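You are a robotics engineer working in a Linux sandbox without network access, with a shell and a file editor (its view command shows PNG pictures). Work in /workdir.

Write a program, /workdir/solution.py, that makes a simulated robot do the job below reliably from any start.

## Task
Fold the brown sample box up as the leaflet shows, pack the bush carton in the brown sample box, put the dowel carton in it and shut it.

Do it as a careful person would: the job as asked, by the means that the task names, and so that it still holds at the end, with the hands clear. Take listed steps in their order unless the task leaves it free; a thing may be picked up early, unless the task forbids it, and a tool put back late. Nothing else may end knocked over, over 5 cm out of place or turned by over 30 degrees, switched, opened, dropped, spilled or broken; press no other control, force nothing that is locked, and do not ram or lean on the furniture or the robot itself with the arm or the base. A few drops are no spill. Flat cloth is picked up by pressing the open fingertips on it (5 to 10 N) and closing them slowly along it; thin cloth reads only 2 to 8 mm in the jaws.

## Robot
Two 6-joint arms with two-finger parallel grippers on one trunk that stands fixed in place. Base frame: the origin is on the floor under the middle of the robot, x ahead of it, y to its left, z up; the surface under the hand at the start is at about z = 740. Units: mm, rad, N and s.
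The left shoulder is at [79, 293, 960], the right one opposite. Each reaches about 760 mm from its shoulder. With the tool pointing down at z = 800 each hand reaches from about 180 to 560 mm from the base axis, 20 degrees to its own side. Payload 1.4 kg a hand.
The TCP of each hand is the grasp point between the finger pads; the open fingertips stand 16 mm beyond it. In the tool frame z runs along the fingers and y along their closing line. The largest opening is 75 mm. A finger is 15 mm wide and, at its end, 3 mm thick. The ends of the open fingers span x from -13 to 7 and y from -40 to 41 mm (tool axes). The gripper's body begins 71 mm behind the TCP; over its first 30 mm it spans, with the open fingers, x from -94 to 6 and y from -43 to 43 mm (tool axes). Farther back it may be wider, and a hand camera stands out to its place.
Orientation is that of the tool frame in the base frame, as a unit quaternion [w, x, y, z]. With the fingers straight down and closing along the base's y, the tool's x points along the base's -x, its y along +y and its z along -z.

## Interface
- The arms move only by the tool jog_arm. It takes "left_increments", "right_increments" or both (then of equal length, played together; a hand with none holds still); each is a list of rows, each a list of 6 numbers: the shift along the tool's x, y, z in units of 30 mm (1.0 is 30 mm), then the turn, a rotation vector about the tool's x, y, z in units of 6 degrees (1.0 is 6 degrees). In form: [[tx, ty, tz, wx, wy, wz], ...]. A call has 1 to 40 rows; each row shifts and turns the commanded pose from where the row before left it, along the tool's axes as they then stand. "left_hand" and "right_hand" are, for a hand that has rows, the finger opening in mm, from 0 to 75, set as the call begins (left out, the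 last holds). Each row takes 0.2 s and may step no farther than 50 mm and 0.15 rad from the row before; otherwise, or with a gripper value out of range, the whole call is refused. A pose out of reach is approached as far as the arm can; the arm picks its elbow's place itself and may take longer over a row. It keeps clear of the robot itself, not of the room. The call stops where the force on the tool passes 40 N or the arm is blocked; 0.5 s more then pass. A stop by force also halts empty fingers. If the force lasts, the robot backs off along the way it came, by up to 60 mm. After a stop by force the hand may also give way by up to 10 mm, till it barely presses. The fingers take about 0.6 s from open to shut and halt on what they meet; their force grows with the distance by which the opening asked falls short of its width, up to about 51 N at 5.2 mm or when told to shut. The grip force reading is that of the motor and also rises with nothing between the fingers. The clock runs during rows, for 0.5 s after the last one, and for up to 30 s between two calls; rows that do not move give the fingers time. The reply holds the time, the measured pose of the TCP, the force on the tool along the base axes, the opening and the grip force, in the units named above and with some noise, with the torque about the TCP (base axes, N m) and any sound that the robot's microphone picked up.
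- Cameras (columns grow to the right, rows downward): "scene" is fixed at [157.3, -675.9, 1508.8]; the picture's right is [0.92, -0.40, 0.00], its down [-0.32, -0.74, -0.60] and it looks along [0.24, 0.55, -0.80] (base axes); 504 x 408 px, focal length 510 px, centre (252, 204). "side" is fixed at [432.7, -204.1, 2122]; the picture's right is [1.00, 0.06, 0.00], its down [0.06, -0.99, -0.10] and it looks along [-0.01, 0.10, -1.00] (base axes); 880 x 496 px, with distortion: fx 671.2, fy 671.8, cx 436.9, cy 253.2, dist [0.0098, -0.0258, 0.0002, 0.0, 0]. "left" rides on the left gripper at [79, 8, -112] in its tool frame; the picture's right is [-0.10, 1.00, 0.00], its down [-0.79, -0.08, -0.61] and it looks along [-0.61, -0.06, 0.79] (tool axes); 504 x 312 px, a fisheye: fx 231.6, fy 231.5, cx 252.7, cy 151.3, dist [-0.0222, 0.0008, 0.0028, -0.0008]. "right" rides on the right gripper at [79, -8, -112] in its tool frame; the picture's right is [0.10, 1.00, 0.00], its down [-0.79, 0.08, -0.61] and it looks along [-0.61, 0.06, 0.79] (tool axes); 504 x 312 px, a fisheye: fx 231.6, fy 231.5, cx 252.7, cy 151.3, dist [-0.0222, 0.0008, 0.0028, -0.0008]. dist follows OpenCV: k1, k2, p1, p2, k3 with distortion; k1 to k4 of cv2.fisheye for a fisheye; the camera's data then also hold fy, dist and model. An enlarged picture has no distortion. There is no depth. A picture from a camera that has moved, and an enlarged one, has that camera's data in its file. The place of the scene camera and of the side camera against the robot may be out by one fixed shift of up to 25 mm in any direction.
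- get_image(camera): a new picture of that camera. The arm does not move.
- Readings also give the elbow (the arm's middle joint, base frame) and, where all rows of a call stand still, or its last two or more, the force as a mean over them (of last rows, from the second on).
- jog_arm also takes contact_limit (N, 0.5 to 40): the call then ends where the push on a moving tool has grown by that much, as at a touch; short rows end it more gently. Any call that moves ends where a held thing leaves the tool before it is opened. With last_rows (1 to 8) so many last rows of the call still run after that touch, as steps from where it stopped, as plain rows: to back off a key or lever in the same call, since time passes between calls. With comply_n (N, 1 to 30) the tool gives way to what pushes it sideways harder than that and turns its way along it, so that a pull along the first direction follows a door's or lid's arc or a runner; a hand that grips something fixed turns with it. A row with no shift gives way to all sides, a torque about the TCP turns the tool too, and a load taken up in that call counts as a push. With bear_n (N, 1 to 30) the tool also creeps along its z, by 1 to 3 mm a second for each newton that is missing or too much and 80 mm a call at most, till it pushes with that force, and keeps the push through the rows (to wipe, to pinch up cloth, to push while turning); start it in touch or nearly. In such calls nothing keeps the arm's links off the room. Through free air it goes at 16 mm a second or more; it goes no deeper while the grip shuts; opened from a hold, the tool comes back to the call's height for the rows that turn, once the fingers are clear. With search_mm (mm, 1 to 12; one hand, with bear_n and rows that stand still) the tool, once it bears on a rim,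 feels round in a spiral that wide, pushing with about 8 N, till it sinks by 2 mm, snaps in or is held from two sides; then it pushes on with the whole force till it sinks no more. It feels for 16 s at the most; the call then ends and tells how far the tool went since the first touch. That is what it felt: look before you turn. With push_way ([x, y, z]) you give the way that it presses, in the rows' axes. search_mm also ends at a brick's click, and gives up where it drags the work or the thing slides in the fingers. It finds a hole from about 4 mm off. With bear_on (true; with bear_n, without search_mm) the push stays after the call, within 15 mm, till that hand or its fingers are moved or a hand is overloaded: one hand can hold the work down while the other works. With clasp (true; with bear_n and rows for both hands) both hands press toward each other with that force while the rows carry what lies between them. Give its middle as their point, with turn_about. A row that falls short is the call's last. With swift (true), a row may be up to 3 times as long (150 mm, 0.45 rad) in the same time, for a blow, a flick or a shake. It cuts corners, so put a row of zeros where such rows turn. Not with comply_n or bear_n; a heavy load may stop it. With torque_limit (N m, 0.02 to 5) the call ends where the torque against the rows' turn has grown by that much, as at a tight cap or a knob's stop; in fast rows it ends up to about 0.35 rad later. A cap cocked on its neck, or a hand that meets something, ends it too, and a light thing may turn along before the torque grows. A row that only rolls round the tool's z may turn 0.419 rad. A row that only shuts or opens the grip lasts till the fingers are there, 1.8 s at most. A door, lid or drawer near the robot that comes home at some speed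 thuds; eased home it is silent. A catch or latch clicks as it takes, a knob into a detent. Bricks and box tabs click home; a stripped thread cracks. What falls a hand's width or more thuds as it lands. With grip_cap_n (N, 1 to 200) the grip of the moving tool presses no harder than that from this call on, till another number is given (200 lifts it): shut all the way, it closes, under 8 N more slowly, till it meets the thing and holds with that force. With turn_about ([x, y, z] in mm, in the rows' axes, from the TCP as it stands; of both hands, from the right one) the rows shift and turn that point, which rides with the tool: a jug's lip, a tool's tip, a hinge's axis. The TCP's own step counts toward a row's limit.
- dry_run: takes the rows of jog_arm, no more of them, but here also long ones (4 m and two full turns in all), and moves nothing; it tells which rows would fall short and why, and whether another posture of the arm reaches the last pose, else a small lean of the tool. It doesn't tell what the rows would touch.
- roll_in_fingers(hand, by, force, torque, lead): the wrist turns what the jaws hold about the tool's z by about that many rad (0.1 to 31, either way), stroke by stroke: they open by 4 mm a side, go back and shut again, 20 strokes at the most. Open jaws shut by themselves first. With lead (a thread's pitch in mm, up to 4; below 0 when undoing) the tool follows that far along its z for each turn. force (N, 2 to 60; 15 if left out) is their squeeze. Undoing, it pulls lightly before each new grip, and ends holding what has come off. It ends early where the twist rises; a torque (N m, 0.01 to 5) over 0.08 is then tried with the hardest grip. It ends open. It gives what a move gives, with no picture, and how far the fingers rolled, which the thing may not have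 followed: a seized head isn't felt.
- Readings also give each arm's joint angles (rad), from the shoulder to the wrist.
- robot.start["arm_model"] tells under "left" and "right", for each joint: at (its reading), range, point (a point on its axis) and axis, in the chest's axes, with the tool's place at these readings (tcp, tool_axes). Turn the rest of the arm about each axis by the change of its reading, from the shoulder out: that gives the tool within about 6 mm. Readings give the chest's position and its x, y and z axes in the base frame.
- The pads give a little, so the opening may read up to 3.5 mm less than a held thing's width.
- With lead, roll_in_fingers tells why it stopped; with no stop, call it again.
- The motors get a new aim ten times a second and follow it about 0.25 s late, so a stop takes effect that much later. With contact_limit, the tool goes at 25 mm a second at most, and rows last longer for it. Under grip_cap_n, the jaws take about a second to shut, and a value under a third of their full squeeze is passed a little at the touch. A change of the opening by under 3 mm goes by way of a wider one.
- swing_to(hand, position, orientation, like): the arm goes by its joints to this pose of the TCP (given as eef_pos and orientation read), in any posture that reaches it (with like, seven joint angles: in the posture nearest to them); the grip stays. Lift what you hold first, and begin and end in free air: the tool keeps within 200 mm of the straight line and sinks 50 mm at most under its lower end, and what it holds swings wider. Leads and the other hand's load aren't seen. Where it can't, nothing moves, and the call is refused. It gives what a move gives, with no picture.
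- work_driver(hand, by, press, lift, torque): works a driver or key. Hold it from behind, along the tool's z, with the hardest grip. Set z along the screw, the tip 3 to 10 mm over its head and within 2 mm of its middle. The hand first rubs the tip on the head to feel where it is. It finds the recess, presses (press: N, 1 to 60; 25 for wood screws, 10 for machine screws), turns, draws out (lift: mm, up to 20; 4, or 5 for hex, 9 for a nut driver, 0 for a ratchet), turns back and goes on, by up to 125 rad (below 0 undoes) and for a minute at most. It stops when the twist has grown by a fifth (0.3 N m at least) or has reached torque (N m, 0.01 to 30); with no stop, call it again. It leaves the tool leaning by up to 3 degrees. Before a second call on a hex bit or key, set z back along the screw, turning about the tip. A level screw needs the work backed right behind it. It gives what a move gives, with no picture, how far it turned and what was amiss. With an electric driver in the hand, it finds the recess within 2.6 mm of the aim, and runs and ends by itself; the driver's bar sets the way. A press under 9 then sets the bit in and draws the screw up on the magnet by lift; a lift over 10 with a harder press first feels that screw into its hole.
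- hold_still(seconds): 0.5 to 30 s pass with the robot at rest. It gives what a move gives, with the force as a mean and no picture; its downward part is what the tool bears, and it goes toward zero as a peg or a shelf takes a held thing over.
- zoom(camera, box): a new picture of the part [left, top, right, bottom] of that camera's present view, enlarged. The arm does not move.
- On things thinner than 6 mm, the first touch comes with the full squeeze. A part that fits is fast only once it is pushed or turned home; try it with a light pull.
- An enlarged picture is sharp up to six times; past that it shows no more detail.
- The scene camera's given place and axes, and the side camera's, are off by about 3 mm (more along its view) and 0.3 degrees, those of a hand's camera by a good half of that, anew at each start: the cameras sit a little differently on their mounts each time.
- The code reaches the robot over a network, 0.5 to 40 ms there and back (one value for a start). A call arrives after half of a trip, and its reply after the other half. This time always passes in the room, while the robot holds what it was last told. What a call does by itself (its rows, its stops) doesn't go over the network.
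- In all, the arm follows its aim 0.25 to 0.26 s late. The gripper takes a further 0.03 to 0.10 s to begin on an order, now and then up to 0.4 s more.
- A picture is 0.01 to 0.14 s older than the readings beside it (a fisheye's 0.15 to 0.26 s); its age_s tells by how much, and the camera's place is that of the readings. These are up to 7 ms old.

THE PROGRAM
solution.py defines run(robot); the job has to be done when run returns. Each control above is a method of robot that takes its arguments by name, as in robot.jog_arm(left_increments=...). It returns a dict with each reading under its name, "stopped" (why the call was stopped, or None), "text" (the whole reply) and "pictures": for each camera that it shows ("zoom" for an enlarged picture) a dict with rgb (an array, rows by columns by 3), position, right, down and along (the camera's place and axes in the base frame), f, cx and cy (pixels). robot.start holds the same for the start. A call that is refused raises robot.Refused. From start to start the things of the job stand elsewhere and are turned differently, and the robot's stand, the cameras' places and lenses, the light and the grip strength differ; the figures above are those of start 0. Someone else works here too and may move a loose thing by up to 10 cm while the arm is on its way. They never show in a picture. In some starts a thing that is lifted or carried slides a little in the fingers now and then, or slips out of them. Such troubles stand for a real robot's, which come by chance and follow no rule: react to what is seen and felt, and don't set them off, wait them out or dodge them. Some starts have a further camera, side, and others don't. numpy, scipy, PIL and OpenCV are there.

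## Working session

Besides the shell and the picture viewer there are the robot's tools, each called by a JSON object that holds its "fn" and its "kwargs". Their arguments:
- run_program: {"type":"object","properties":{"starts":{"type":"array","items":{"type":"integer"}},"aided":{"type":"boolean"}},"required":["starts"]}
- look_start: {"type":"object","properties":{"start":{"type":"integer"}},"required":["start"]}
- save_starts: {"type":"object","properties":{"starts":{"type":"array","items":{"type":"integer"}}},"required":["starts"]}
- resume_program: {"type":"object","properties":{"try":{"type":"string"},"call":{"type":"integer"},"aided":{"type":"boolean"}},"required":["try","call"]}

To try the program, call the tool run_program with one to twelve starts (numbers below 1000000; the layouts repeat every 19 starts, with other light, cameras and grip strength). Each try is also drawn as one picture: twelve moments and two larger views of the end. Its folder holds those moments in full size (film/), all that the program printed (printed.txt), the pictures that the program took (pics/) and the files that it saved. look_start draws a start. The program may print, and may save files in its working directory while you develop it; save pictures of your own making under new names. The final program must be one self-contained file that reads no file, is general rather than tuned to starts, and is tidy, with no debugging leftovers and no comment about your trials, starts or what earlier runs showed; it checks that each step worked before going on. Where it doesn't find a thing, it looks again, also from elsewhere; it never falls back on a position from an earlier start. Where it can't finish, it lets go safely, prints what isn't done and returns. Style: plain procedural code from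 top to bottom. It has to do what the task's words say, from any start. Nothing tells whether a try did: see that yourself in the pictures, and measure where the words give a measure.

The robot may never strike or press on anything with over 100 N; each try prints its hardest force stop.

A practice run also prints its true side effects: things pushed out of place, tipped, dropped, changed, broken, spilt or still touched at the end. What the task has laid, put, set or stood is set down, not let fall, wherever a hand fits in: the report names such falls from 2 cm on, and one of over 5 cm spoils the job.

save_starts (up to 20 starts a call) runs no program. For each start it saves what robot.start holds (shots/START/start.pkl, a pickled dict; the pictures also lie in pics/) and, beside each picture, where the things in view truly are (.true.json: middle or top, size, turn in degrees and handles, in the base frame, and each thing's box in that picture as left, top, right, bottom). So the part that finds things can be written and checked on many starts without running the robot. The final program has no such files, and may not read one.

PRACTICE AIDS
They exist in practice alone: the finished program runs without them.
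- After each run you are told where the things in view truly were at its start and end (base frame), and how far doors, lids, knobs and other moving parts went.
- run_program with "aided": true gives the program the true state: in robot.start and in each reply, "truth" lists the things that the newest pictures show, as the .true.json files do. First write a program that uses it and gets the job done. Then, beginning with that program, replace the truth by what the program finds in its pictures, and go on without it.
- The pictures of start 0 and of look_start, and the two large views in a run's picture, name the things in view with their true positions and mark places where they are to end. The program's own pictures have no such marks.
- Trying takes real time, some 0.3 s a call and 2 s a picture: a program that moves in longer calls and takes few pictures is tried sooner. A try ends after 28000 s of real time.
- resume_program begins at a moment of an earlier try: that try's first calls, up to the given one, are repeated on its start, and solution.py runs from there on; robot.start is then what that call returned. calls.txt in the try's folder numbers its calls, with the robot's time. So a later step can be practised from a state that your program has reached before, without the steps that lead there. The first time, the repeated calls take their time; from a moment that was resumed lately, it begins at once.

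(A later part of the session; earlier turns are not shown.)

{"fn": "run_program", "kwargs": {"starts": [107,108,109,110,111,112,113,114,115,116,117,118]}}

```text
start 107: the program ran to its end; ended at 1244 s after 705 calls; force stops 0; side effects: none; picture: runs/094_start107/film.png
truly, at the start (base frame, mm): brown sample box middle [443.0, -142.0, 741.0], turned -163.0 degrees; bush carton middle [572.0, 167.0, 748.0], turned 171.0 degrees; brown sample box inside top [444.0, -144.0, 743.0], turned -163.0 degrees; dowel carton middle [322.0, 197.0, 748.0], turned -34.0 degrees; brown sample box right front ear middle [300.0, -79.0, 741.0], turned to -0.0 degrees (shut 90.0, open 0.0); brown sample box right side middle [329.0, -177.0, 741.0], turned to -0.0 degrees (shut 90.0, open 0.0); brown sample box front wall middle [413.0, -42.0, 741.0], turned to -0.0 degrees (shut 90.0, open 0.0); brown sample box wall top middle [404.0, -13.0, 741.0], turned to -0.0 degrees (shut 90.0, open 0.0); brown sample box right back ear middle [359.0, -275.0, 741.0], turned to 0.0 degrees (shut 90.0, open 0.0); brown sample box inner wall middle [395.0, 16.0, 741.0], turned to -0.0 degrees (shut 90.0, open 0.0); brown sample box back wall middle [474.0, -242.0, 741.0], turned to -0.0 degrees (shut 90.0, open 0.0); brown sample box left front ear middle [527.0, -9.0, 741.0], turned to -0.0 degrees (shut 90.0, open 0.0); brown sample box left side middle [557.0, -107.0, 741.0], turned to -0.0 degrees (shut 90.0, open 0.0); brown sample box right lid wing middle [400.0, -371.0, 741.0], turned to 0.0 degrees (shut 90.0, open 0.0); brown sample box lid middle [503.0, -336.0, 741.0], turned to 0.0 degrees (shut 90.0, open 0.0); brown sample box left back ear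 middle [587.0, -205.0, 741.0], turned to 0.0 degrees (shut 90.0, open 0.0)
truly, at the end (base frame, mm): brown sample box middle [376.0, -18.0, 741.0], turned 177.0 degrees; bush carton middle [410.0, -19.0, 751.0], turned 87.0 degrees; brown sample box inside top [376.0, -20.0, 743.0], turned 177.0 degrees; dowel carton middle [341.0, -13.0, 751.0], turned -93.0 degrees; brown sample box wall top middle [380.0, 55.0, 797.0], turned to 80.3 degrees (shut 90.0, open 0.0); brown sample box front wall middle [380.0, 58.0, 769.0], turned to 89.6 degrees (shut 90.0, open 0.0); brown sample box inner wall middle [379.0, 51.0, 771.0], turned to 98.9 degrees (shut 90.0, open 0.0); brown sample box lid flap middle [379.0, 47.0, 767.0], turned to 86.2 degrees (shut 90.0, open 0.0); brown sample box left front ear middle [442.0, 52.0, 769.0], turned to 89.6 degrees (shut 90.0, open 0.0); brown sample box right back ear middle [310.0, -89.0, 769.0], turned to 89.5 degrees (shut 90.0, open 0.0); brown sample box back wall middle [372.0, -95.0, 769.0], turned to 88.8 degrees (shut 90.0, open 0.0); brown sample box right side middle [284.0, -14.0, 769.0], turned to 89.6 degrees (shut 90.0, open 0.0); brown sample box right lid wing middle [289.0, -18.0, 772.0], turned to 91.4 degrees (shut 90.0, open 0.0); brown sample box lid middle [376.0, -25.0, 793.0], turned to 93.8 degrees (shut 90.0, open 0.0); brown sample box left back ear middle [434.0, -94.0, 769.0], turned to 90.2 degrees (shut 90.0, open 0.0); brown sample box left side middle [467.0, -23.0, 769.0], turned to 89.6 degrees (shut 90.0, open 0.0)
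truly, parts that move: brown sample box right front ear turns from 90 (shut) to 0 (open) degrees: -0 at the start, -9.9 to 135.7 on the way, 89.6 at the end; brown sample box right side turns from 90 (shut) to 0 (open) degrees: -0 at the start, -0 to 141 on the way, 89.6 at the end; brown sample box front wall turns from 90 (shut) to 0 (open) degrees: -0 at the start, -0.9 to 90.7 on the way, 89.6 at the end; brown sample box wall top turns from 90 (shut) to 0 (open) degrees: -0 at the start, -0.6 to 81.7 on the way, 80.3 at the end; brown sample box right back ear turns from 90 (shut) to 0 (open) degrees: 0 at the start, -10.1 to 152.1 on the way, 89.5 at the end; brown sample box inner wall turns from 90 (shut) to 0 (open) degrees: -0 at the start, -0 to 123.7 on the way, 98.9 at the end; brown sample box back wall turns from 90 (shut) to 0 (open) degrees: -0 at the start, -1.3 to 90.5 on the way, 88.8 at the end; brown sample box left front ear turns from 90 (shut) to 0 (open) degrees: -0 at the start, -12.6 to 137.1 on the way, 89.6 at the end
The box is folded, packed and shut.

start 108: the program ran to its end; ended at 1257 s after 697 calls; force stops 0; side effects: none; picture: runs/094_start108/film.png
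truly, at the start (base frame, mm): brown sample box middle [360.0, -174.0, 741.0], turned 163.0 degrees; bush carton middle [451.0, 91.0, 748.0], turned 111.0 degrees; brown sample box inside top [360.0, -176.0, 743.0], turned 163.0 degrees; dowel carton middle [587.0, 146.0, 748.0], turned -130.0 degrees; brown sample box back wall middle [330.0, -274.0, 741.0], turned to -0.0 degrees (shut 90.0, open 0.0); brown sample box right back ear middle [216.0, -237.0, 741.0], turned to 0.0 degrees (shut 90.0, open 0.0); brown sample box right side middle [247.0, -139.0, 741.0], turned to -0.0 degrees (shut 90.0, open 0.0); brown sample box lid middle [300.0, -368.0, 741.0], turned to -0.0 degrees (shut 90.0, open 0.0); brown sample box left back ear middle [444.0, -307.0, 741.0], turned to 0.0 degrees (shut 90.0, open 0.0); brown sample box left side middle [474.0, -209.0, 741.0], turned to -0.0 degrees (shut 90.0, open 0.0); brown sample box right lid wing middle [196.0, -340.0, 741.0], turned to 0.0 degrees (shut 90.0, open 0.0); brown sample box front wall middle [391.0, -75.0, 741.0], turned to -0.0 degrees (shut 90.0, open 0.0); brown sample box right front ear middle [277.0, -41.0, 741.0], turned to -0.0 degrees (shut 90.0, open 0.0); brown sample box left lid wing middle [402.0, -404.0, 741.0], turned to 0.0 degrees (shut 90.0, open 0.0); brown sample box wall top middle [400.0, -45.0, 741.0], turned to -0.0 degrees (shut 90.0, open 0.0); brown sample box left front ear middle [504.0, -111.0, 741.0], turned to -0.0 degrees (shut 90.0, open 0.0)
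truly, at the end (base frame, mm): brown sample box middle [373.0, -12.0, 741.0], turned 177.0 degrees; bush carton middle [406.0, -9.0, 751.0], turned 87.0 degrees; brown sample box inside top [373.0, -14.0, 743.0], turned 177.0 degrees; dowel carton middle [337.0, -10.0, 751.0], turned 87.0 degrees; brown sample box right front ear middle [315.0, 65.0, 769.0], turned to 89.6 degrees (shut 90.0, open 0.0); brown sample box wall top middle [377.0, 61.0, 797.0], turned to 79.6 degrees (shut 90.0, open 0.0); brown sample box front wall middle [378.0, 65.0, 769.0], turned to 89.6 degrees (shut 90.0, open 0.0); brown sample box inner wall middle [377.0, 58.0, 771.0], turned to 99.5 degrees (shut 90.0, open 0.0); brown sample box lid flap middle [377.0, 54.0, 767.0], turned to 87.4 degrees (shut 90.0, open 0.0); brown sample box left front ear middle [440.0, 58.0, 769.0], turned to 89.6 degrees (shut 90.0, open 0.0); brown sample box right back ear middle [307.0, -82.0, 769.0], turned to 89.6 degrees (shut 90.0, open 0.0); brown sample box back wall middle [369.0, -89.0, 769.0], turned to 89.9 degrees (shut 90.0, open 0.0); brown sample box right side middle [282.0, -7.0, 769.0], turned to 89.5 degrees (shut 90.0, open 0.0); brown sample box right lid wing middle [286.0, -10.0, 772.0], turned to 90.4 degrees (shut 90.0, open 0.0); brown sample box lid middle [373.0, -17.0, 793.0], turned to 92.8 degrees (shut 90.0, open 0.0); brown sample box left back ear middle [432.0, -89.0, 769.0], turned to 89.8 degrees (shut 90.0, open 0.0)
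truly, parts that move: brown sample box back wall turns from 90 (shut) to 0 (open) degrees: -0 at the start, -1.4 to 90.5 on the way, 89.9 at the end; brown sample box right back ear turns from 90 (shut) to 0 (open) degrees: 0 at the start, -13.2 to 151.7 on the way, 89.6 at the end; brown sample box right side turns from 90 (shut) to 0 (open) degrees: -0 at the start, -0 to 142.4 on the way, 89.5 at the end; brown sample box lid turns from 90 (shut) to 0 (open) degrees: -0 at the start, -1.8 to 92.8 on the way, 92.8 at the end; brown sample box left back ear turns from 90 (shut) to 0 (open) degrees: 0 at the start, -14.1 to 151.7 on the way, 89.8 at the end; brown sample box left side turns from 90 (shut) to 0 (open) degrees: -0 at the start, -0 to 142.9 on the way, 89.6 at the end; brown sample box right lid wing turns from 90 (shut) to 0 (open) degrees: 0 at the start, 0 to 153 on the way, 90.4 at the end; brown sample box front wall turns from 90 (shut) to 0 (open) degrees: -0 at the start, -1.4 to 90.7 on the way, 89.6 at the end
The box is folded, packed and shut.

start 109: the program ran to its end; ended at 1368 s after 749 calls; force stops 0; side effects: none; picture: runs/094_start109/film.png
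truly, at the start (base frame, mm): brown sample box middle [411.0, -92.0, 741.0], turned -162.0 degrees; bush carton middle [638.0, 314.0, 748.0], turned -8.0 degrees; brown sample box inside top [412.0, -94.0, 743.0], turned -162.0 degrees; dowel carton middle [485.0, 259.0, 748.0], turned 50.0 degrees; brown sample box right side middle [298.0, -130.0, 741.0], turned to -0.0 degrees (shut 90.0, open 0.0); brown sample box right front ear middle [266.0, -32.0, 741.0], turned to -0.0 degrees (shut 90.0, open 0.0); brown sample box front wall middle [378.0, 7.0, 741.0], turned to -0.0 degrees (shut 90.0, open 0.0); brown sample box wall top middle [369.0, 36.0, 741.0], turned to -0.0 degrees (shut 90.0, open 0.0); brown sample box right back ear middle [331.0, -227.0, 741.0], turned to 0.0 degrees (shut 90.0, open 0.0); brown sample box inner wall middle [359.0, 65.0, 741.0], turned to -0.0 degrees (shut 90.0, open 0.0); brown sample box back wall middle [444.0, -191.0, 741.0], turned to -0.0 degrees (shut 90.0, open 0.0); brown sample box left side middle [524.0, -55.0, 741.0], turned to -0.0 degrees (shut 90.0, open 0.0); brown sample box left front ear middle [492.0, 43.0, 741.0], turned to -0.0 degrees (shut 90.0, open 0.0); brown sample box left back ear middle [556.0, -152.0, 741.0], turned to 0.0 degrees (shut 90.0, open 0.0); brown sample box right lid wing middle [374.0, -322.0, 741.0], turned to 0.0 degrees (shut 90.0, open 0.0); brown sample box lid middle [475.0, -285.0, 741.0], turned to 0.0 degrees (shut 90.0, open 0.0)
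truly, at the end (base frame, mm): brown sample box middle [377.0, -16.0, 741.0], turned 177.0 degrees; bush carton middle [412.0, -14.0, 751.0], turned -93.0 degrees; brown sample box inside top [376.0, -18.0, 743.0], turned 177.0 degrees; dowel carton middle [341.0, -12.0, 751.0], turned -93.0 degrees; brown sample box right front ear middle [318.0, 60.0, 769.0], turned to 89.6 degrees (shut 90.0, open 0.0); brown sample box wall top middle [380.0, 57.0, 797.0], turned to 81.7 degrees (shut 90.0, open 0.0); brown sample box front wall middle [380.0, 61.0, 769.0], turned to 89.5 degrees (shut 90.0, open 0.0); brown sample box inner wall middle [380.0, 53.0, 770.0], turned to 97.5 degrees (shut 90.0, open 0.0); brown sample box lid flap middle [380.0, 50.0, 767.0], turned to 87.6 degrees (shut 90.0, open 0.0); brown sample box left front ear middle [442.0, 54.0, 769.0], turned to 89.6 degrees (shut 90.0, open 0.0); brown sample box right back ear middle [311.0, -87.0, 769.0], turned to 89.6 degrees (shut 90.0, open 0.0); brown sample box right side middle [285.0, -12.0, 769.0], turned to 89.5 degrees (shut 90.0, open 0.0); brown sample box right lid wing middle [290.0, -15.0, 772.0], turned to 90.4 degrees (shut 90.0, open 0.0); brown sample box back wall middle [373.0, -93.0, 769.0], turned to 90.0 degrees (shut 90.0, open 0.0); brown sample box lid middle [376.0, -21.0, 793.0], turned to 92.6 degrees (shut 90.0, open 0.0); brown sample box left back ear middle [435.0, -92.0, 769.0], turned to 89.6 degrees (shut 90.0, open 0.0)
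truly, parts that move: brown sample box right side turns from 90 (shut) to 0 (open) degrees: -0 at the start, -0 to 141.4 on the way, 89.5 at the end; brown sample box right front ear turns from 90 (shut) to 0 (open) degrees: -0 at the start, -10.9 to 136.9 on the way, 89.6 at the end; brown sample box front wall turns from 90 (shut) to 0 (open) degrees: -0 at the start, -0.4 to 90.7 on the way, 89.5 at the end; brown sample box wall top turns from 90 (shut) to 0 (open) degrees: -0 at the start, -0.8 to 83.9 on the way, 81.7 at the end; brown sample box right back ear turns from 90 (shut) to 0 (open) degrees: 0 at the start, -11.1 to 151.5 on the way, 89.6 at the end; brown sample box inner wall turns from 90 (shut) to 0 (open) degrees: -0 at the start, -0.1 to 125.3 on the way, 97.5 at the end; brown sample box back wall turns from 90 (shut) to 0 (open) degrees: -0 at the start, -1.4 to 90.5 on the way, 90 at the end; brown sample box left side turns from 90 (shut) to 0 (open) degrees: -0 at the start, -0 to 141.7 on the way, 89.5 at the end
The box is folded, packed and shut.

start 110: the program ran to its end; ended at 1405 s after 789 calls; force stops 0; side effects: none; picture: runs/094_start110/film.png
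truly, at the start (base frame, mm): brown sample box middle [425.0, -182.0, 741.0], turned -12.0 degrees; bush carton middle [401.0, 164.0, 748.0], turned 53.0 degrees; brown sample box inside top [425.0, -181.0, 743.0], turned -12.0 degrees; dowel carton middle [608.0, 138.0, 748.0], turned -26.0 degrees; brown sample box left side middle [308.0, -158.0, 741.0], turned to -0.0 degrees (shut 90.0, open 0.0); brown sample box left back ear middle [330.0, -57.0, 741.0], turned to 0.0 degrees (shut 90.0, open 0.0); brown sample box left front ear middle [287.0, -258.0, 741.0], turned to -0.0 degrees (shut 90.0, open 0.0); brown sample box back wall middle [446.0, -80.0, 741.0], turned to -0.0 degrees (shut 90.0, open 0.0); brown sample box front wall middle [403.0, -284.0, 741.0], turned to -0.0 degrees (shut 90.0, open 0.0); brown sample box wall top middle [397.0, -314.0, 741.0], turned to -0.0 degrees (shut 90.0, open 0.0); brown sample box left lid wing middle [362.0, 42.0, 741.0], turned to 0.0 degrees (shut 90.0, open 0.0); brown sample box inner wall middle [391.0, -344.0, 741.0], turned to -0.0 degrees (shut 90.0, open 0.0); brown sample box lid middle [467.0, 17.0, 741.0], turned to 0.0 degrees (shut 90.0, open 0.0); brown sample box right side middle [541.0, -207.0, 741.0], turned to -0.0 degrees (shut 90.0, open 0.0); brown sample box right back ear middle [562.0, -107.0, 741.0], turned to 0.0 degrees (shut 90.0, open 0.0); brown sample box right front ear middle [520.0, -307.0, 741.0], turned to -0.0 degrees (shut 90.0, open 0.0)
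truly, at the end (base frame, mm): brown sample box middle [379.0, 10.0, 741.0], turned 3.0 degrees; bush carton middle [413.0, 7.0, 751.0], turned 93.0 degrees; brown sample box inside top [379.0, 12.0, 743.0], turned 3.0 degrees; dowel carton middle [343.0, 3.0, 751.0], turned -87.0 degrees; brown sample box left front ear middle [321.0, -66.0, 769.0], turned to 89.6 degrees (shut 90.0, open 0.0); brown sample box wall top middle [383.0, -63.0, 797.0], turned to 77.9 degrees (shut 90.0, open 0.0); brown sample box front wall middle [383.0, -66.0, 769.0], turned to 89.6 degrees (shut 90.0, open 0.0); brown sample box inner wall middle [383.0, -59.0, 771.0], turned to 101.2 degrees (shut 90.0, open 0.0); brown sample box lid flap middle [382.0, -56.0, 767.0], turned to 87.4 degrees (shut 90.0, open 0.0); brown sample box left back ear middle [312.0, 80.0, 769.0], turned to 89.6 degrees (shut 90.0, open 0.0); brown sample box left side middle [287.0, 5.0, 769.0], turned to 89.5 degrees (shut 90.0, open 0.0); brown sample box left lid wing middle [293.0, 8.0, 772.0], turned to 92.3 degrees (shut 90.0, open 0.0); brown sample box back wall middle [375.0, 87.0, 769.0], turned to 89.8 degrees (shut 90.0, open 0.0); brown sample box lid middle [378.0, 16.0, 793.0], turned to 92.8 degrees (shut 90.0, open 0.0); brown sample box right back ear middle [437.0, 87.0, 769.0], turned to 89.6 degrees (shut 90.0, open 0.0); brown sample box right lid wing middle [466.0, 18.0, 772.0], turned to 88.1 degrees (shut 90.0, open 0.0)
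truly, parts that move: brown sample box left side turns from 90 (shut) to 0 (open) degrees: -0 at the start, -0 to 141.7 on the way, 89.5 at the end; brown sample box left back ear turns from 90 (shut) to 0 (open) degrees: 0 at the start, -11.7 to 151.6 on the way, 89.6 at the end; brown sample box left front ear turns from 90 (shut) to 0 (open) degrees: -0 at the start, -11.5 to 136.7 on the way, 89.6 at the end; brown sample box back wall turns from 90 (shut) to 0 (open) degrees: -0 at the start, -1.4 to 90.5 on the way, 89.8 at the end; brown sample box front wall turns from 90 (shut) to 0 (open) degrees: -0 at the start, -1.5 to 90.6 on the way, 89.6 at the end; brown sample box wall top turns from 90 (shut) to 0 (open) degrees: -0 at the start, -0.7 to 78.7 on the way, 77.9 at the end; brown sample box left lid wing turns from 90 (shut) to 0 (open) degrees: 0 at the start, 0 to 156.1 on the way, 92.3 at the end; brown sample box inner wall turns from 90 (shut) to 0 (open) degrees: -0 at the start, -0.1 to 125.2 on the way, 101.2 at the end
The box is folded, packed and shut.

start 111: the program ran to its end; ended at 1227 s after 684 calls; force stops 0; side effects: none; picture: runs/094_start111/film.png
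truly, at the start (base frame, mm): brown sample box middle [335.0, -211.0, 741.0], turned 158.0 degrees; bush carton middle [443.0, 118.0, 748.0], turned -102.0 degrees; brown sample box inside top [335.0, -212.0, 743.0], turned 158.0 degrees; dowel carton middle [605.0, 48.0, 748.0], turned 36.0 degrees; brown sample box inner wall middle [398.0, -58.0, 741.0], turned to -0.0 degrees (shut 90.0, open 0.0); brown sample box right front ear middle [264.0, -71.0, 741.0], turned to -0.0 degrees (shut 90.0, open 0.0); brown sample box wall top middle [387.0, -86.0, 741.0], turned to -0.0 degrees (shut 90.0, open 0.0); brown sample box right side middle [225.0, -165.0, 741.0], turned to -0.0 degrees (shut 90.0, open 0.0); brown sample box front wall middle [375.0, -114.0, 741.0], turned to -0.0 degrees (shut 90.0, open 0.0); brown sample box right back ear middle [186.0, -260.0, 741.0], turned to 0.0 degrees (shut 90.0, open 0.0); brown sample box back wall middle [295.0, -307.0, 741.0], turned to -0.0 degrees (shut 90.0, open 0.0); brown sample box left side middle [445.0, -256.0, 741.0], turned to -0.0 degrees (shut 90.0, open 0.0); brown sample box left front ear middle [484.0, -162.0, 741.0], turned to -0.0 degrees (shut 90.0, open 0.0); brown sample box left back ear middle [406.0, -351.0, 741.0], turned to 0.0 degrees (shut 90.0, open 0.0); brown sample box right lid wing middle [156.0, -360.0, 741.0], turned to 0.0 degrees (shut 90.0, open 0.0); brown sample box lid middle [257.0, -399.0, 741.0], turned to 0.0 degrees (shut 90.0, open 0.0)
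truly, at the end (base frame, mm): brown sample box middle [375.0, -14.0, 741.0], turned 177.0 degrees; bush carton middle [412.0, -11.0, 751.0], turned 86.0 degrees; brown sample box inside top [375.0, -16.0, 743.0], turned 177.0 degrees; dowel carton middle [340.0, -9.0, 751.0], turned -94.0 degrees; brown sample box right front ear middle [317.0, 63.0, 769.0], turned to 89.6 degrees (shut 90.0, open 0.0); brown sample box wall top middle [379.0, 59.0, 797.0], turned to 78.6 degrees (shut 90.0, open 0.0); brown sample box front wall middle [379.0, 63.0, 769.0], turned to 89.6 degrees (shut 90.0, open 0.0); brown sample box inner wall middle [379.0, 56.0, 771.0], turned to 100.5 degrees (shut 90.0, open 0.0); brown sample box lid flap middle [379.0, 52.0, 767.0], turned to 87.3 degrees (shut 90.0, open 0.0); brown sample box left front ear middle [441.0, 56.0, 769.0], turned to 89.6 degrees (shut 90.0, open 0.0); brown sample box right back ear middle [308.0, -83.0, 769.0], turned to 89.6 degrees (shut 90.0, open 0.0); brown sample box back wall middle [370.0, -91.0, 769.0], turned to 89.7 degrees (shut 90.0, open 0.0); brown sample box right side middle [283.0, -8.0, 769.0], turned to 89.5 degrees (shut 90.0, open 0.0); brown sample box right lid wing middle [288.0, -12.0, 772.0], turned to 90.6 degrees (shut 90.0, open 0.0); brown sample box lid middle [374.0, -19.0, 793.0], turned to 92.9 degrees (shut 90.0, open 0.0); brown sample box left back ear middle [433.0, -90.0, 769.0], turned to 90.7 degrees (shut 90.0, open 0.0)
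truly, parts that move: brown sample box inner wall turns from 90 (shut) to 0 (open) degrees: -0 at the start, -0 to 122.5 on the way, 100.5 at the end; brown sample box right front ear turns from 90 (shut) to 0 (open) degrees: -0 at the start, -11.2 to 137.4 on the way, 89.6 at the end; brown sample box wall top turns from 90 (shut) to 0 (open) degrees: -0 at the start, -0.7 to 79.7 on the way, 78.6 at the end; brown sample box right side turns from 90 (shut) to 0 (open) degrees: -0 at the start, -0 to 141.6 on the way, 89.5 at the end; brown sample box front wall turns from 90 (shut) to 0 (open) degrees: -0 at the start, -0.4 to 91.1 on the way, 89.6 at the end; brown sample box right back ear turns from 90 (shut) to 0 (open) degrees: 0 at the start, -11.4 to 149.7 on the way, 89.6 at the end; brown sample box back wall turns from 90 (shut) to 0 (open) degrees: -0 at the start, -2.1 to 90.5 on the way, 89.7 at the end; brown sample box left side turns from 90 (shut) to 0 (open) degrees: -0 at the start, -0 to 142.6 on the way, 89.6 at the end
The box is folded, packed and shut.

start 112: the program ran to its end; ended at 1526 s after 879 calls; force stops 1, the hardest at 40 N; side effects: none; picture: runs/094_start112/film.png
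truly, at the start (base frame, mm): brown sample box middle [346.0, -152.0, 741.0], turned -156.0 degrees; bush carton middle [570.0, 213.0, 748.0], turned -19.0 degrees; brown sample box inside top [346.0, -153.0, 743.0], turned -156.0 degrees; dowel carton middle [610.0, 92.0, 748.0], turned -178.0 degrees; brown sample box back wall middle [388.0, -247.0, 741.0], turned to -0.0 degrees (shut 90.0, open 0.0); brown sample box right back ear middle [279.0, -294.0, 741.0], turned to 0.0 degrees (shut 90.0, open 0.0); brown sample box right side middle [237.0, -200.0, 741.0], turned to -0.0 degrees (shut 90.0, open 0.0); brown sample box lid middle [428.0, -337.0, 741.0], turned to 0.0 degrees (shut 90.0, open 0.0); brown sample box left back ear middle [496.0, -197.0, 741.0], turned to 0.0 degrees (shut 90.0, open 0.0); brown sample box left side middle [455.0, -103.0, 741.0], turned to -0.0 degrees (shut 90.0, open 0.0); brown sample box front wall middle [303.0, -56.0, 741.0], turned to -0.0 degrees (shut 90.0, open 0.0); brown sample box right lid wing middle [331.0, -384.0, 741.0], turned to 0.0 degrees (shut 90.0, open 0.0); brown sample box right front ear middle [195.0, -106.0, 741.0], turned to -0.0 degrees (shut 90.0, open 0.0); brown sample box wall top middle [291.0, -28.0, 741.0], turned to -0.0 degrees (shut 90.0, open 0.0); brown sample box left lid wing middle [528.0, -297.0, 741.0], turned to 0.0 degrees (shut 90.0, open 0.0); brown sample box left front ear middle [413.0, -9.0, 741.0], turned to -0.0 degrees (shut 90.0, open 0.0)
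truly, at the end (base frame, mm): brown sample box middle [379.0, -23.0, 741.0], turned 177.0 degrees; bush carton middle [413.0, -22.0, 751.0], turned -93.0 degrees; brown sample box inside top [379.0, -25.0, 743.0], turned 177.0 degrees; dowel carton middle [344.0, -19.0, 751.0], turned 86.0 degrees; brown sample box right front ear middle [321.0, 54.0, 769.0], turned to 89.6 degrees (shut 90.0, open 0.0); brown sample box wall top middle [383.0, 50.0, 797.0], turned to 79.1 degrees (shut 90.0, open 0.0); brown sample box front wall middle [383.0, 54.0, 769.0], turned to 89.6 degrees (shut 90.0, open 0.0); brown sample box inner wall middle [383.0, 47.0, 771.0], turned to 100.0 degrees (shut 90.0, open 0.0); brown sample box lid flap middle [383.0, 43.0, 767.0], turned to 87.2 degrees (shut 90.0, open 0.0); brown sample box left front ear middle [445.0, 47.0, 769.0], turned to 89.6 degrees (shut 90.0, open 0.0); brown sample box right back ear middle [313.0, -93.0, 769.0], turned to 89.6 degrees (shut 90.0, open 0.0); brown sample box back wall middle [375.0, -100.0, 769.0], turned to 89.7 degrees (shut 90.0, open 0.0); brown sample box right side middle [288.0, -18.0, 769.0], turned to 89.6 degrees (shut 90.0, open 0.0); brown sample box right lid wing middle [293.0, -21.0, 772.0], turned to 91.4 degrees (shut 90.0, open 0.0); brown sample box lid middle [379.0, -28.0, 793.0], turned to 92.9 degrees (shut 90.0, open 0.0); brown sample box left back ear middle [437.0, -100.0, 769.0], turned to 89.8 degrees (shut 90.0, open 0.0)
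truly, parts that move: brown sample box back wall turns from 90 (shut) to 0 (open) degrees: -0 at the start, -1.7 to 90.5 on the way, 89.7 at the end; brown sample box right back ear turns from 90 (shut) to 0 (open) degrees: 0 at the start, -6.6 to 151.3 on the way, 89.6 at the end; brown sample box right side turns from 90 (shut) to 0 (open) degrees: -0 at the start, -0 to 139 on the way, 89.6 at the end; brown sample box lid turns from 90 (shut) to 0 (open) degrees: 0 at the start, -2.7 to 92.9 on the way, 92.9 at the end; brown sample box left back ear turns from 90 (shut) to 0 (open) degrees: 0 at the start, -11.5 to 152.7 on the way, 89.8 at the end; brown sample box left side turns from 90 (shut) to 0 (open) degrees: -0 at the start, -0 to 141.6 on the way, 89.6 at the end; brown sample box front wall turns from 90 (shut) to 0 (open) degrees: -0 at the start, -0.6 to 90.7 on the way, 89.6 at the end; brown sample box right lid wing turns from 90 (shut) to 0 (open) degrees: 0 at the start, 0 to 154.9 on the way, 91.4 at the end
bend: stopped in row 11 (right hand): the force on the tool passed its limit at 40 N (the readings are from after the stop); the commanded pose is now the measured one
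glance: the right hand cannot reach its goal
could not draw back: a row fell short
could not draw back: a row fell short
lift: stopped in row 4 (right hand): the arm was blocked (hand on something outside); the commanded pose is now the measured one
lift: stopped in row 4 (right hand): the arm was blocked (hand on something outside); the commanded pose is now the measured one
The box is folded, packed and shut.

start 113: the program ran to its end; ended at 1379 s after 795 calls; force stops 1, the hardest at 40 N; side effects: none; picture: runs/094_start113/film.png
truly, at the start (base frame, mm): brown sample box middle [310.0, -222.0, 741.0], turned 174.0 degrees; bush carton middle [609.0, 148.0, 748.0], turned -31.0 degrees; brown sample box inside top [310.0, -224.0, 743.0], turned 174.0 degrees; dowel carton middle [449.0, 108.0, 748.0], turned 160.0 degrees; brown sample box front wall middle [320.0, -119.0, 741.0], turned to -0.0 degrees (shut 90.0, open 0.0); brown sample box left side middle [429.0, -234.0, 741.0], turned to -0.0 degrees (shut 90.0, open 0.0); brown sample box back wall middle [300.0, -326.0, 741.0], turned to -0.0 degrees (shut 90.0, open 0.0); brown sample box wall top middle [323.0, -88.0, 741.0], turned to -0.0 degrees (shut 90.0, open 0.0); brown sample box left front ear middle [439.0, -132.0, 741.0], turned to -0.0 degrees (shut 90.0, open 0.0); brown sample box right side middle [192.0, -211.0, 741.0], turned to -0.0 degrees (shut 90.0, open 0.0); brown sample box left back ear middle [419.0, -336.0, 741.0], turned to 0.0 degrees (shut 90.0, open 0.0); brown sample box inner wall middle [326.0, -58.0, 741.0], turned to -0.0 degrees (shut 90.0, open 0.0); brown sample box right front ear middle [202.0, -109.0, 741.0], turned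 to -0.0 degrees (shut 90.0, open 0.0); brown sample box right back ear middle [182.0, -313.0, 741.0], turned to 0.0 degrees (shut 90.0, open 0.0); brown sample box lid middle [291.0, -425.0, 741.0], turned to 0.0 degrees (shut 90.0, open 0.0); brown sample box left lid wing middle [398.0, -439.0, 741.0], turned to 0.0 degrees (shut 90.0, open 0.0)
truly, at the end (base frame, mm): brown sample box middle [378.0, -19.0, 741.0], turned 177.0 degrees; bush carton middle [415.0, -18.0, 751.0], turned -92.0 degrees; brown sample box inside top [378.0, -21.0, 743.0], turned 177.0 degrees; dowel carton middle [344.0, -12.0, 751.0], turned 87.0 degrees; brown sample box right front ear middle [320.0, 57.0, 769.0], turned to 89.6 degrees (shut 90.0, open 0.0); brown sample box wall top middle [382.0, 54.0, 797.0], turned to 80.4 degrees (shut 90.0, open 0.0); brown sample box front wall middle [382.0, 58.0, 769.0], turned to 89.6 degrees (shut 90.0, open 0.0); brown sample box inner wall middle [382.0, 51.0, 771.0], turned to 98.8 degrees (shut 90.0, open 0.0); brown sample box lid flap middle [381.0, 47.0, 767.0], turned to 86.9 degrees (shut 90.0, open 0.0); brown sample box left front ear middle [444.0, 51.0, 769.0], turned to 89.6 degrees (shut 90.0, open 0.0); brown sample box right back ear middle [313.0, -89.0, 769.0], turned to 89.6 degrees (shut 90.0, open 0.0); brown sample box back wall middle [375.0, -96.0, 769.0], turned to 89.5 degrees (shut 90.0, open 0.0); brown sample box right side middle [287.0, -15.0, 769.0], turned to 89.5 degrees (shut 90.0, open 0.0); brown sample box right lid wing middle [291.0, -18.0, 772.0], turned to 90.0 degrees (shut 90.0, open 0.0); brown sample box lid middle [378.0, -25.0, 793.0], turned to 93.2 degrees (shut 90.0, open 0.0); brown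 sample box left back ear middle [437.0, -95.0, 769.0], turned to 90.1 degrees (shut 90.0, open 0.0)
truly, parts that move: brown sample box front wall turns from 90 (shut) to 0 (open) degrees: -0 at the start, -1.1 to 90.6 on the way, 89.6 at the end; brown sample box left side turns from 90 (shut) to 0 (open) degrees: -0 at the start, -0 to 143.1 on the way, 89.6 at the end; brown sample box back wall turns from 90 (shut) to 0 (open) degrees: -0 at the start, -1.4 to 90.5 on the way, 89.5 at the end; brown sample box wall top turns from 90 (shut) to 0 (open) degrees: -0 at the start, -0.5 to 82.4 on the way, 80.4 at the end; brown sample box left front ear turns from 90 (shut) to 0 (open) degrees: -0 at the start, -14.3 to 138.6 on the way, 89.6 at the end; brown sample box right side turns from 90 (shut) to 0 (open) degrees: -0 at the start, -0 to 143.2 on the way, 89.5 at the end; brown sample box left back ear turns from 90 (shut) to 0 (open) degrees: 0 at the start, -14.5 to 152.6 on the way, 90.1 at the end; brown sample box inner wall turns from 90 (shut) to 0 (open) degrees: -0 at the start, -0.1 to 123.1 on the way, 98.8 at the end
lift: stopped in row 4 (right hand): the arm was blocked (hand on something outside); the commanded pose is now the measured one
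lift: stopped in row 2 (right hand): the force on the tool passed its limit at 40 N (the readings are from after the stop); the commanded pose is now the measured one
The box is folded, packed and shut.

start 114: the program ran to its end; ended at 1302 s after 736 calls; force stops 0; side effects: none; picture: runs/094_start114/film.png
truly, at the start (base frame, mm): brown sample box middle [389.0, -144.0, 741.0], turned -175.0 degrees; bush carton middle [468.0, 199.0, 748.0], turned 18.0 degrees; brown sample box inside top [389.0, -146.0, 743.0], turned -175.0 degrees; dowel carton middle [366.0, 298.0, 748.0], turned -1.0 degrees; brown sample box right front ear middle [262.0, -52.0, 741.0], turned to -0.0 degrees (shut 90.0, open 0.0); brown sample box right side middle [270.0, -154.0, 741.0], turned to -0.0 degrees (shut 90.0, open 0.0); brown sample box front wall middle [381.0, -40.0, 741.0], turned to -0.0 degrees (shut 90.0, open 0.0); brown sample box inner wall middle [376.0, 21.0, 741.0], turned to -0.0 degrees (shut 90.0, open 0.0); brown sample box wall top middle [378.0, -10.0, 741.0], turned to -0.0 degrees (shut 90.0, open 0.0); brown sample box right back ear middle [279.0, -256.0, 741.0], turned to 0.0 degrees (shut 90.0, open 0.0); brown sample box back wall middle [398.0, -248.0, 741.0], turned to -0.0 degrees (shut 90.0, open 0.0); brown sample box left front ear middle [499.0, -32.0, 741.0], turned to -0.0 degrees (shut 90.0, open 0.0); brown sample box left side middle [508.0, -135.0, 741.0], turned to -0.0 degrees (shut 90.0, open 0.0); brown sample box right lid wing middle [298.0, -359.0, 741.0], turned to 0.0 degrees (shut 90.0, open 0.0); brown sample box lid middle [406.0, -347.0, 741.0], turned to 0.0 degrees (shut 90.0, open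 0.0); brown sample box left back ear middle [516.0, -237.0, 741.0], turned to 0.0 degrees (shut 90.0, open 0.0)
truly, at the end (base frame, mm): brown sample box middle [377.0, -14.0, 741.0], turned 177.0 degrees; bush carton middle [409.0, -14.0, 751.0], turned -93.0 degrees; brown sample box inside top [377.0, -16.0, 743.0], turned 177.0 degrees; dowel carton middle [340.0, -10.0, 751.0], turned -92.0 degrees; brown sample box right front ear middle [318.0, 62.0, 769.0], turned to 89.6 degrees (shut 90.0, open 0.0); brown sample box wall top middle [380.0, 59.0, 797.0], turned to 80.0 degrees (shut 90.0, open 0.0); brown sample box front wall middle [380.0, 63.0, 769.0], turned to 89.6 degrees (shut 90.0, open 0.0); brown sample box inner wall middle [380.0, 56.0, 771.0], turned to 99.2 degrees (shut 90.0, open 0.0); brown sample box lid flap middle [379.0, 52.0, 767.0], turned to 87.1 degrees (shut 90.0, open 0.0); brown sample box left front ear middle [442.0, 56.0, 769.0], turned to 89.6 degrees (shut 90.0, open 0.0); brown sample box right side middle [285.0, -10.0, 769.0], turned to 89.6 degrees (shut 90.0, open 0.0); brown sample box right lid wing middle [289.0, -13.0, 772.0], turned to 88.9 degrees (shut 90.0, open 0.0); brown sample box right back ear middle [311.0, -85.0, 769.0], turned to 89.6 degrees (shut 90.0, open 0.0); brown sample box back wall middle [373.0, -91.0, 769.0], turned to 89.5 degrees (shut 90.0, open 0.0); brown sample box lid middle [376.0, -20.0, 793.0], turned to 93.1 degrees (shut 90.0, open 0.0); brown sample box left back ear middle [436.0, -90.0, 769.0], turned to 90.4 degrees (shut 90.0, open 0.0)
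truly, parts that move: brown sample box right front ear turns from 90 (shut) to 0 (open) degrees: -0 at the start, -2.9 to 135.4 on the way, 89.6 at the end; brown sample box right side turns from 90 (shut) to 0 (open) degrees: -0 at the start, -0 to 135.9 on the way, 89.6 at the end; brown sample box front wall turns from 90 (shut) to 0 (open) degrees: -0 at the start, -0.9 to 92.5 on the way, 89.6 at the end; brown sample box inner wall turns from 90 (shut) to 0 (open) degrees: -0 at the start, -0 to 123.9 on the way, 99.2 at the end; brown sample box wall top turns from 90 (shut) to 0 (open) degrees: -0 at the start, -0.6 to 81.8 on the way, 80 at the end; brown sample box right back ear turns from 90 (shut) to 0 (open) degrees: 0 at the start, -2.9 to 150.2 on the way, 89.6 at the end; brown sample box back wall turns from 90 (shut) to 0 (open) degrees: -0 at the start, -2.1 to 90.5 on the way, 89.5 at the end; brown sample box left front ear turns from 90 (shut) to 0 (open) degrees: -0 at the start, -11.4 to 138.1 on the way, 89.6 at the end
The box is folded, packed and shut.

start 115: the program ran to its end; ended at 1341 s after 738 calls; force stops 2, the hardest at 40 N; side effects: none; picture: runs/094_start115/film.png
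truly, at the start (base frame, mm): brown sample box middle [443.0, -338.0, 741.0], turned 164.0 degrees; bush carton middle [623.0, 146.0, 748.0], turned -106.0 degrees; brown sample box inside top [443.0, -340.0, 743.0], turned 164.0 degrees; dowel carton middle [435.0, 76.0, 748.0], turned -172.0 degrees; brown sample box right front ear middle [357.0, -206.0, 741.0], turned to -0.0 degrees (shut 90.0, open 0.0); brown sample box right side middle [329.0, -305.0, 741.0], turned to -0.0 degrees (shut 90.0, open 0.0); brown sample box front wall middle [472.0, -238.0, 741.0], turned to -0.0 degrees (shut 90.0, open 0.0); brown sample box right back ear middle [300.0, -403.0, 741.0], turned to 0.0 degrees (shut 90.0, open 0.0); brown sample box wall top middle [481.0, -208.0, 741.0], turned to -0.0 degrees (shut 90.0, open 0.0); brown sample box inner wall middle [489.0, -179.0, 741.0], turned to -0.0 degrees (shut 90.0, open 0.0); brown sample box back wall middle [414.0, -438.0, 741.0], turned to -0.0 degrees (shut 90.0, open 0.0); brown sample box right lid wing middle [282.0, -506.0, 741.0], turned to 0.0 degrees (shut 90.0, open 0.0); brown sample box left front ear middle [586.0, -272.0, 741.0], turned to -0.0 degrees (shut 90.0, open 0.0); brown sample box left side middle [558.0, -371.0, 741.0], turned to -0.0 degrees (shut 90.0, open 0.0); brown sample box lid middle [387.0, -533.0, 741.0], turned to 0.0 degrees (shut 90.0, open 0.0); brown sample box left back ear middle [529.0, -470.0, 741.0], turned to 0.0 degrees (shut 90.0, open 0.0)
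truly, at the end (base frame, mm): brown sample box middle [376.0, -10.0, 741.0], turned 177.0 degrees; bush carton middle [409.0, -10.0, 751.0], turned 87.0 degrees; brown sample box inside top [376.0, -11.0, 743.0], turned 177.0 degrees; dowel carton middle [340.0, -3.0, 751.0], turned 86.0 degrees; brown sample box right front ear middle [318.0, 67.0, 769.0], turned to 89.6 degrees (shut 90.0, open 0.0); brown sample box wall top middle [380.0, 64.0, 797.0], turned to 79.1 degrees (shut 90.0, open 0.0); brown sample box front wall middle [380.0, 67.0, 769.0], turned to 89.6 degrees (shut 90.0, open 0.0); brown sample box inner wall middle [380.0, 60.0, 771.0], turned to 100.0 degrees (shut 90.0, open 0.0); brown sample box lid flap middle [380.0, 56.0, 767.0], turned to 87.4 degrees (shut 90.0, open 0.0); brown sample box left front ear middle [442.0, 60.0, 769.0], turned to 89.6 degrees (shut 90.0, open 0.0); brown sample box right side middle [285.0, -5.0, 769.0], turned to 89.5 degrees (shut 90.0, open 0.0); brown sample box right back ear middle [310.0, -80.0, 769.0], turned to 89.6 degrees (shut 90.0, open 0.0); brown sample box right lid wing middle [289.0, -8.0, 772.0], turned to 90.1 degrees (shut 90.0, open 0.0); brown sample box back wall middle [372.0, -86.0, 769.0], turned to 89.8 degrees (shut 90.0, open 0.0); brown sample box lid middle [376.0, -15.0, 793.0], turned to 92.8 degrees (shut 90.0, open 0.0); brown sample box left back ear middle [435.0, -86.0, 769.0], turned to 89.6 degrees (shut 90.0, open 0.0)
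truly, parts that move: brown sample box right front ear turns from 90 (shut) to 0 (open) degrees: -0 at the start, -7.3 to 138.2 on the way, 89.6 at the end; brown sample box right side turns from 90 (shut) to 0 (open) degrees: -0 at the start, -0 to 139.7 on the way, 89.5 at the end; brown sample box front wall turns from 90 (shut) to 0 (open) degrees: -0 at the start, -1.1 to 90.7 on the way, 89.6 at the end; brown sample box right back ear turns from 90 (shut) to 0 (open) degrees: 0 at the start, -7.5 to 150.7 on the way, 89.6 at the end; brown sample box wall top turns from 90 (shut) to 0 (open) degrees: -0 at the start, -0.5 to 80.6 on the way, 79.1 at the end; brown sample box inner wall turns from 90 (shut) to 0 (open) degrees: -0 at the start, -0 to 123 on the way, 100 at the end; brown sample box back wall turns from 90 (shut) to 0 (open) degrees: -0 at the start, -1.5 to 90.5 on the way, 89.8 at the end; brown sample box right lid wing turns from 90 (shut) to 0 (open) degrees: 0 at the start, 0 to 152.8 on the way, 90.1 at the end
lift: stopped in row 1 (right hand): the force on the tool passed its limit at 40 N (the readings are from after the stop); the commanded pose is now the measured one
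lift: stopped in row 1 (right hand): the force on the tool passed its limit at 40 N (the readings are from after the stop); the commanded pose is now the measured one
The box is folded, packed and shut.

start 116: the program ran to its end; ended at 1296 s after 738 calls; force stops 2, the hardest at 40 N; side effects: none; picture: runs/094_start116/film.png
truly, at the start (base frame, mm): brown sample box middle [294.0, -165.0, 741.0], turned -157.0 degrees; bush carton middle [613.0, 251.0, 748.0], turned -139.0 degrees; brown sample box inside top [294.0, -167.0, 743.0], turned -157.0 degrees; dowel carton middle [513.0, 175.0, 748.0], turned 87.0 degrees; brown sample box front wall middle [253.0, -69.0, 741.0], turned to -0.0 degrees (shut 90.0, open 0.0); brown sample box right side middle [184.0, -211.0, 741.0], turned to -0.0 degrees (shut 90.0, open 0.0); brown sample box back wall middle [334.0, -261.0, 741.0], turned to -0.0 degrees (shut 90.0, open 0.0); brown sample box wall top middle [241.0, -40.0, 741.0], turned to -0.0 degrees (shut 90.0, open 0.0); brown sample box left side middle [404.0, -119.0, 741.0], turned to -0.0 degrees (shut 90.0, open 0.0); brown sample box right front ear middle [144.0, -116.0, 741.0], turned to -0.0 degrees (shut 90.0, open 0.0); brown sample box inner wall middle [230.0, -12.0, 741.0], turned to -0.0 degrees (shut 90.0, open 0.0); brown sample box right back ear middle [223.0, -306.0, 741.0], turned to 0.0 degrees (shut 90.0, open 0.0); brown sample box left front ear middle [364.0, -25.0, 741.0], turned to -0.0 degrees (shut 90.0, open 0.0); brown sample box left back ear middle [443.0, -214.0, 741.0], turned to 0.0 degrees (shut 90.0, open 0.0); brown sample box lid middle [372.0, -353.0, 741.0], turned to 0.0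 degrees (shut 90.0, open 0.0); brown sample box right lid wing middle [274.0, -397.0, 741.0], turned to 0.0 degrees (shut 90.0, open 0.0)
truly, at the end (base frame, mm): brown sample box middle [378.0, -6.0, 741.0], turned 177.0 degrees; bush carton middle [410.0, -11.0, 751.0], turned 87.0 degrees; brown sample box inside top [378.0, -8.0, 743.0], turned 177.0 degrees; dowel carton middle [342.0, 0.0, 751.0], turned -93.0 degrees; brown sample box right front ear middle [319.0, 71.0, 769.0], turned to 89.6 degrees (shut 90.0, open 0.0); brown sample box wall top middle [382.0, 68.0, 797.0], turned to 80.6 degrees (shut 90.0, open 0.0); brown sample box front wall middle [382.0, 71.0, 769.0], turned to 89.6 degrees (shut 90.0, open 0.0); brown sample box inner wall middle [381.0, 64.0, 771.0], turned to 98.6 degrees (shut 90.0, open 0.0); brown sample box lid flap middle [381.0, 60.0, 767.0], turned to 87.4 degrees (shut 90.0, open 0.0); brown sample box left front ear middle [444.0, 64.0, 769.0], turned to 89.6 degrees (shut 90.0, open 0.0); brown sample box right side middle [286.0, -1.0, 769.0], turned to 89.5 degrees (shut 90.0, open 0.0); brown sample box right lid wing middle [291.0, -4.0, 772.0], turned to 90.6 degrees (shut 90.0, open 0.0); brown sample box right back ear middle [311.0, -76.0, 769.0], turned to 89.6 degrees (shut 90.0, open 0.0); brown sample box back wall middle [374.0, -82.0, 769.0], turned to 89.9 degrees (shut 90.0, open 0.0); brown sample box lid middle [377.0, -11.0, 793.0], turned to 92.8 degrees (shut 90.0, open 0.0); brown sample box left back ear middle [436.0, -82.0, 769.0], turned to 90.2 degrees (shut 90.0, open 0.0)
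truly, parts that move: brown sample box front wall turns from 90 (shut) to 0 (open) degrees: -0 at the start, -0.7 to 91.2 on the way, 89.6 at the end; brown sample box right side turns from 90 (shut) to 0 (open) degrees: -0 at the start, -0 to 140.7 on the way, 89.5 at the end; brown sample box back wall turns from 90 (shut) to 0 (open) degrees: -0 at the start, -1.7 to 90.5 on the way, 89.9 at the end; brown sample box wall top turns from 90 (shut) to 0 (open) degrees: -0 at the start, -1.7 to 82 on the way, 80.6 at the end; brown sample box left side turns from 90 (shut) to 0 (open) degrees: -0 at the start, -0 to 142.4 on the way, 89.6 at the end; brown sample box right front ear turns from 90 (shut) to 0 (open) degrees: -0 at the start, -9.3 to 135.9 on the way, 89.6 at the end; brown sample box inner wall turns from 90 (shut) to 0 (open) degrees: -0 at the start, -0.1 to 124.1 on the way, 98.6 at the end; brown sample box right back ear turns from 90 (shut) to 0 (open) degrees: 0 at the start, -9.5 to 150.5 on the way, 89.6 at the end
lift: stopped in row 1 (right hand): the force on the tool passed its limit at 40 N (the readings are from after the stop); the commanded pose is now the measured one
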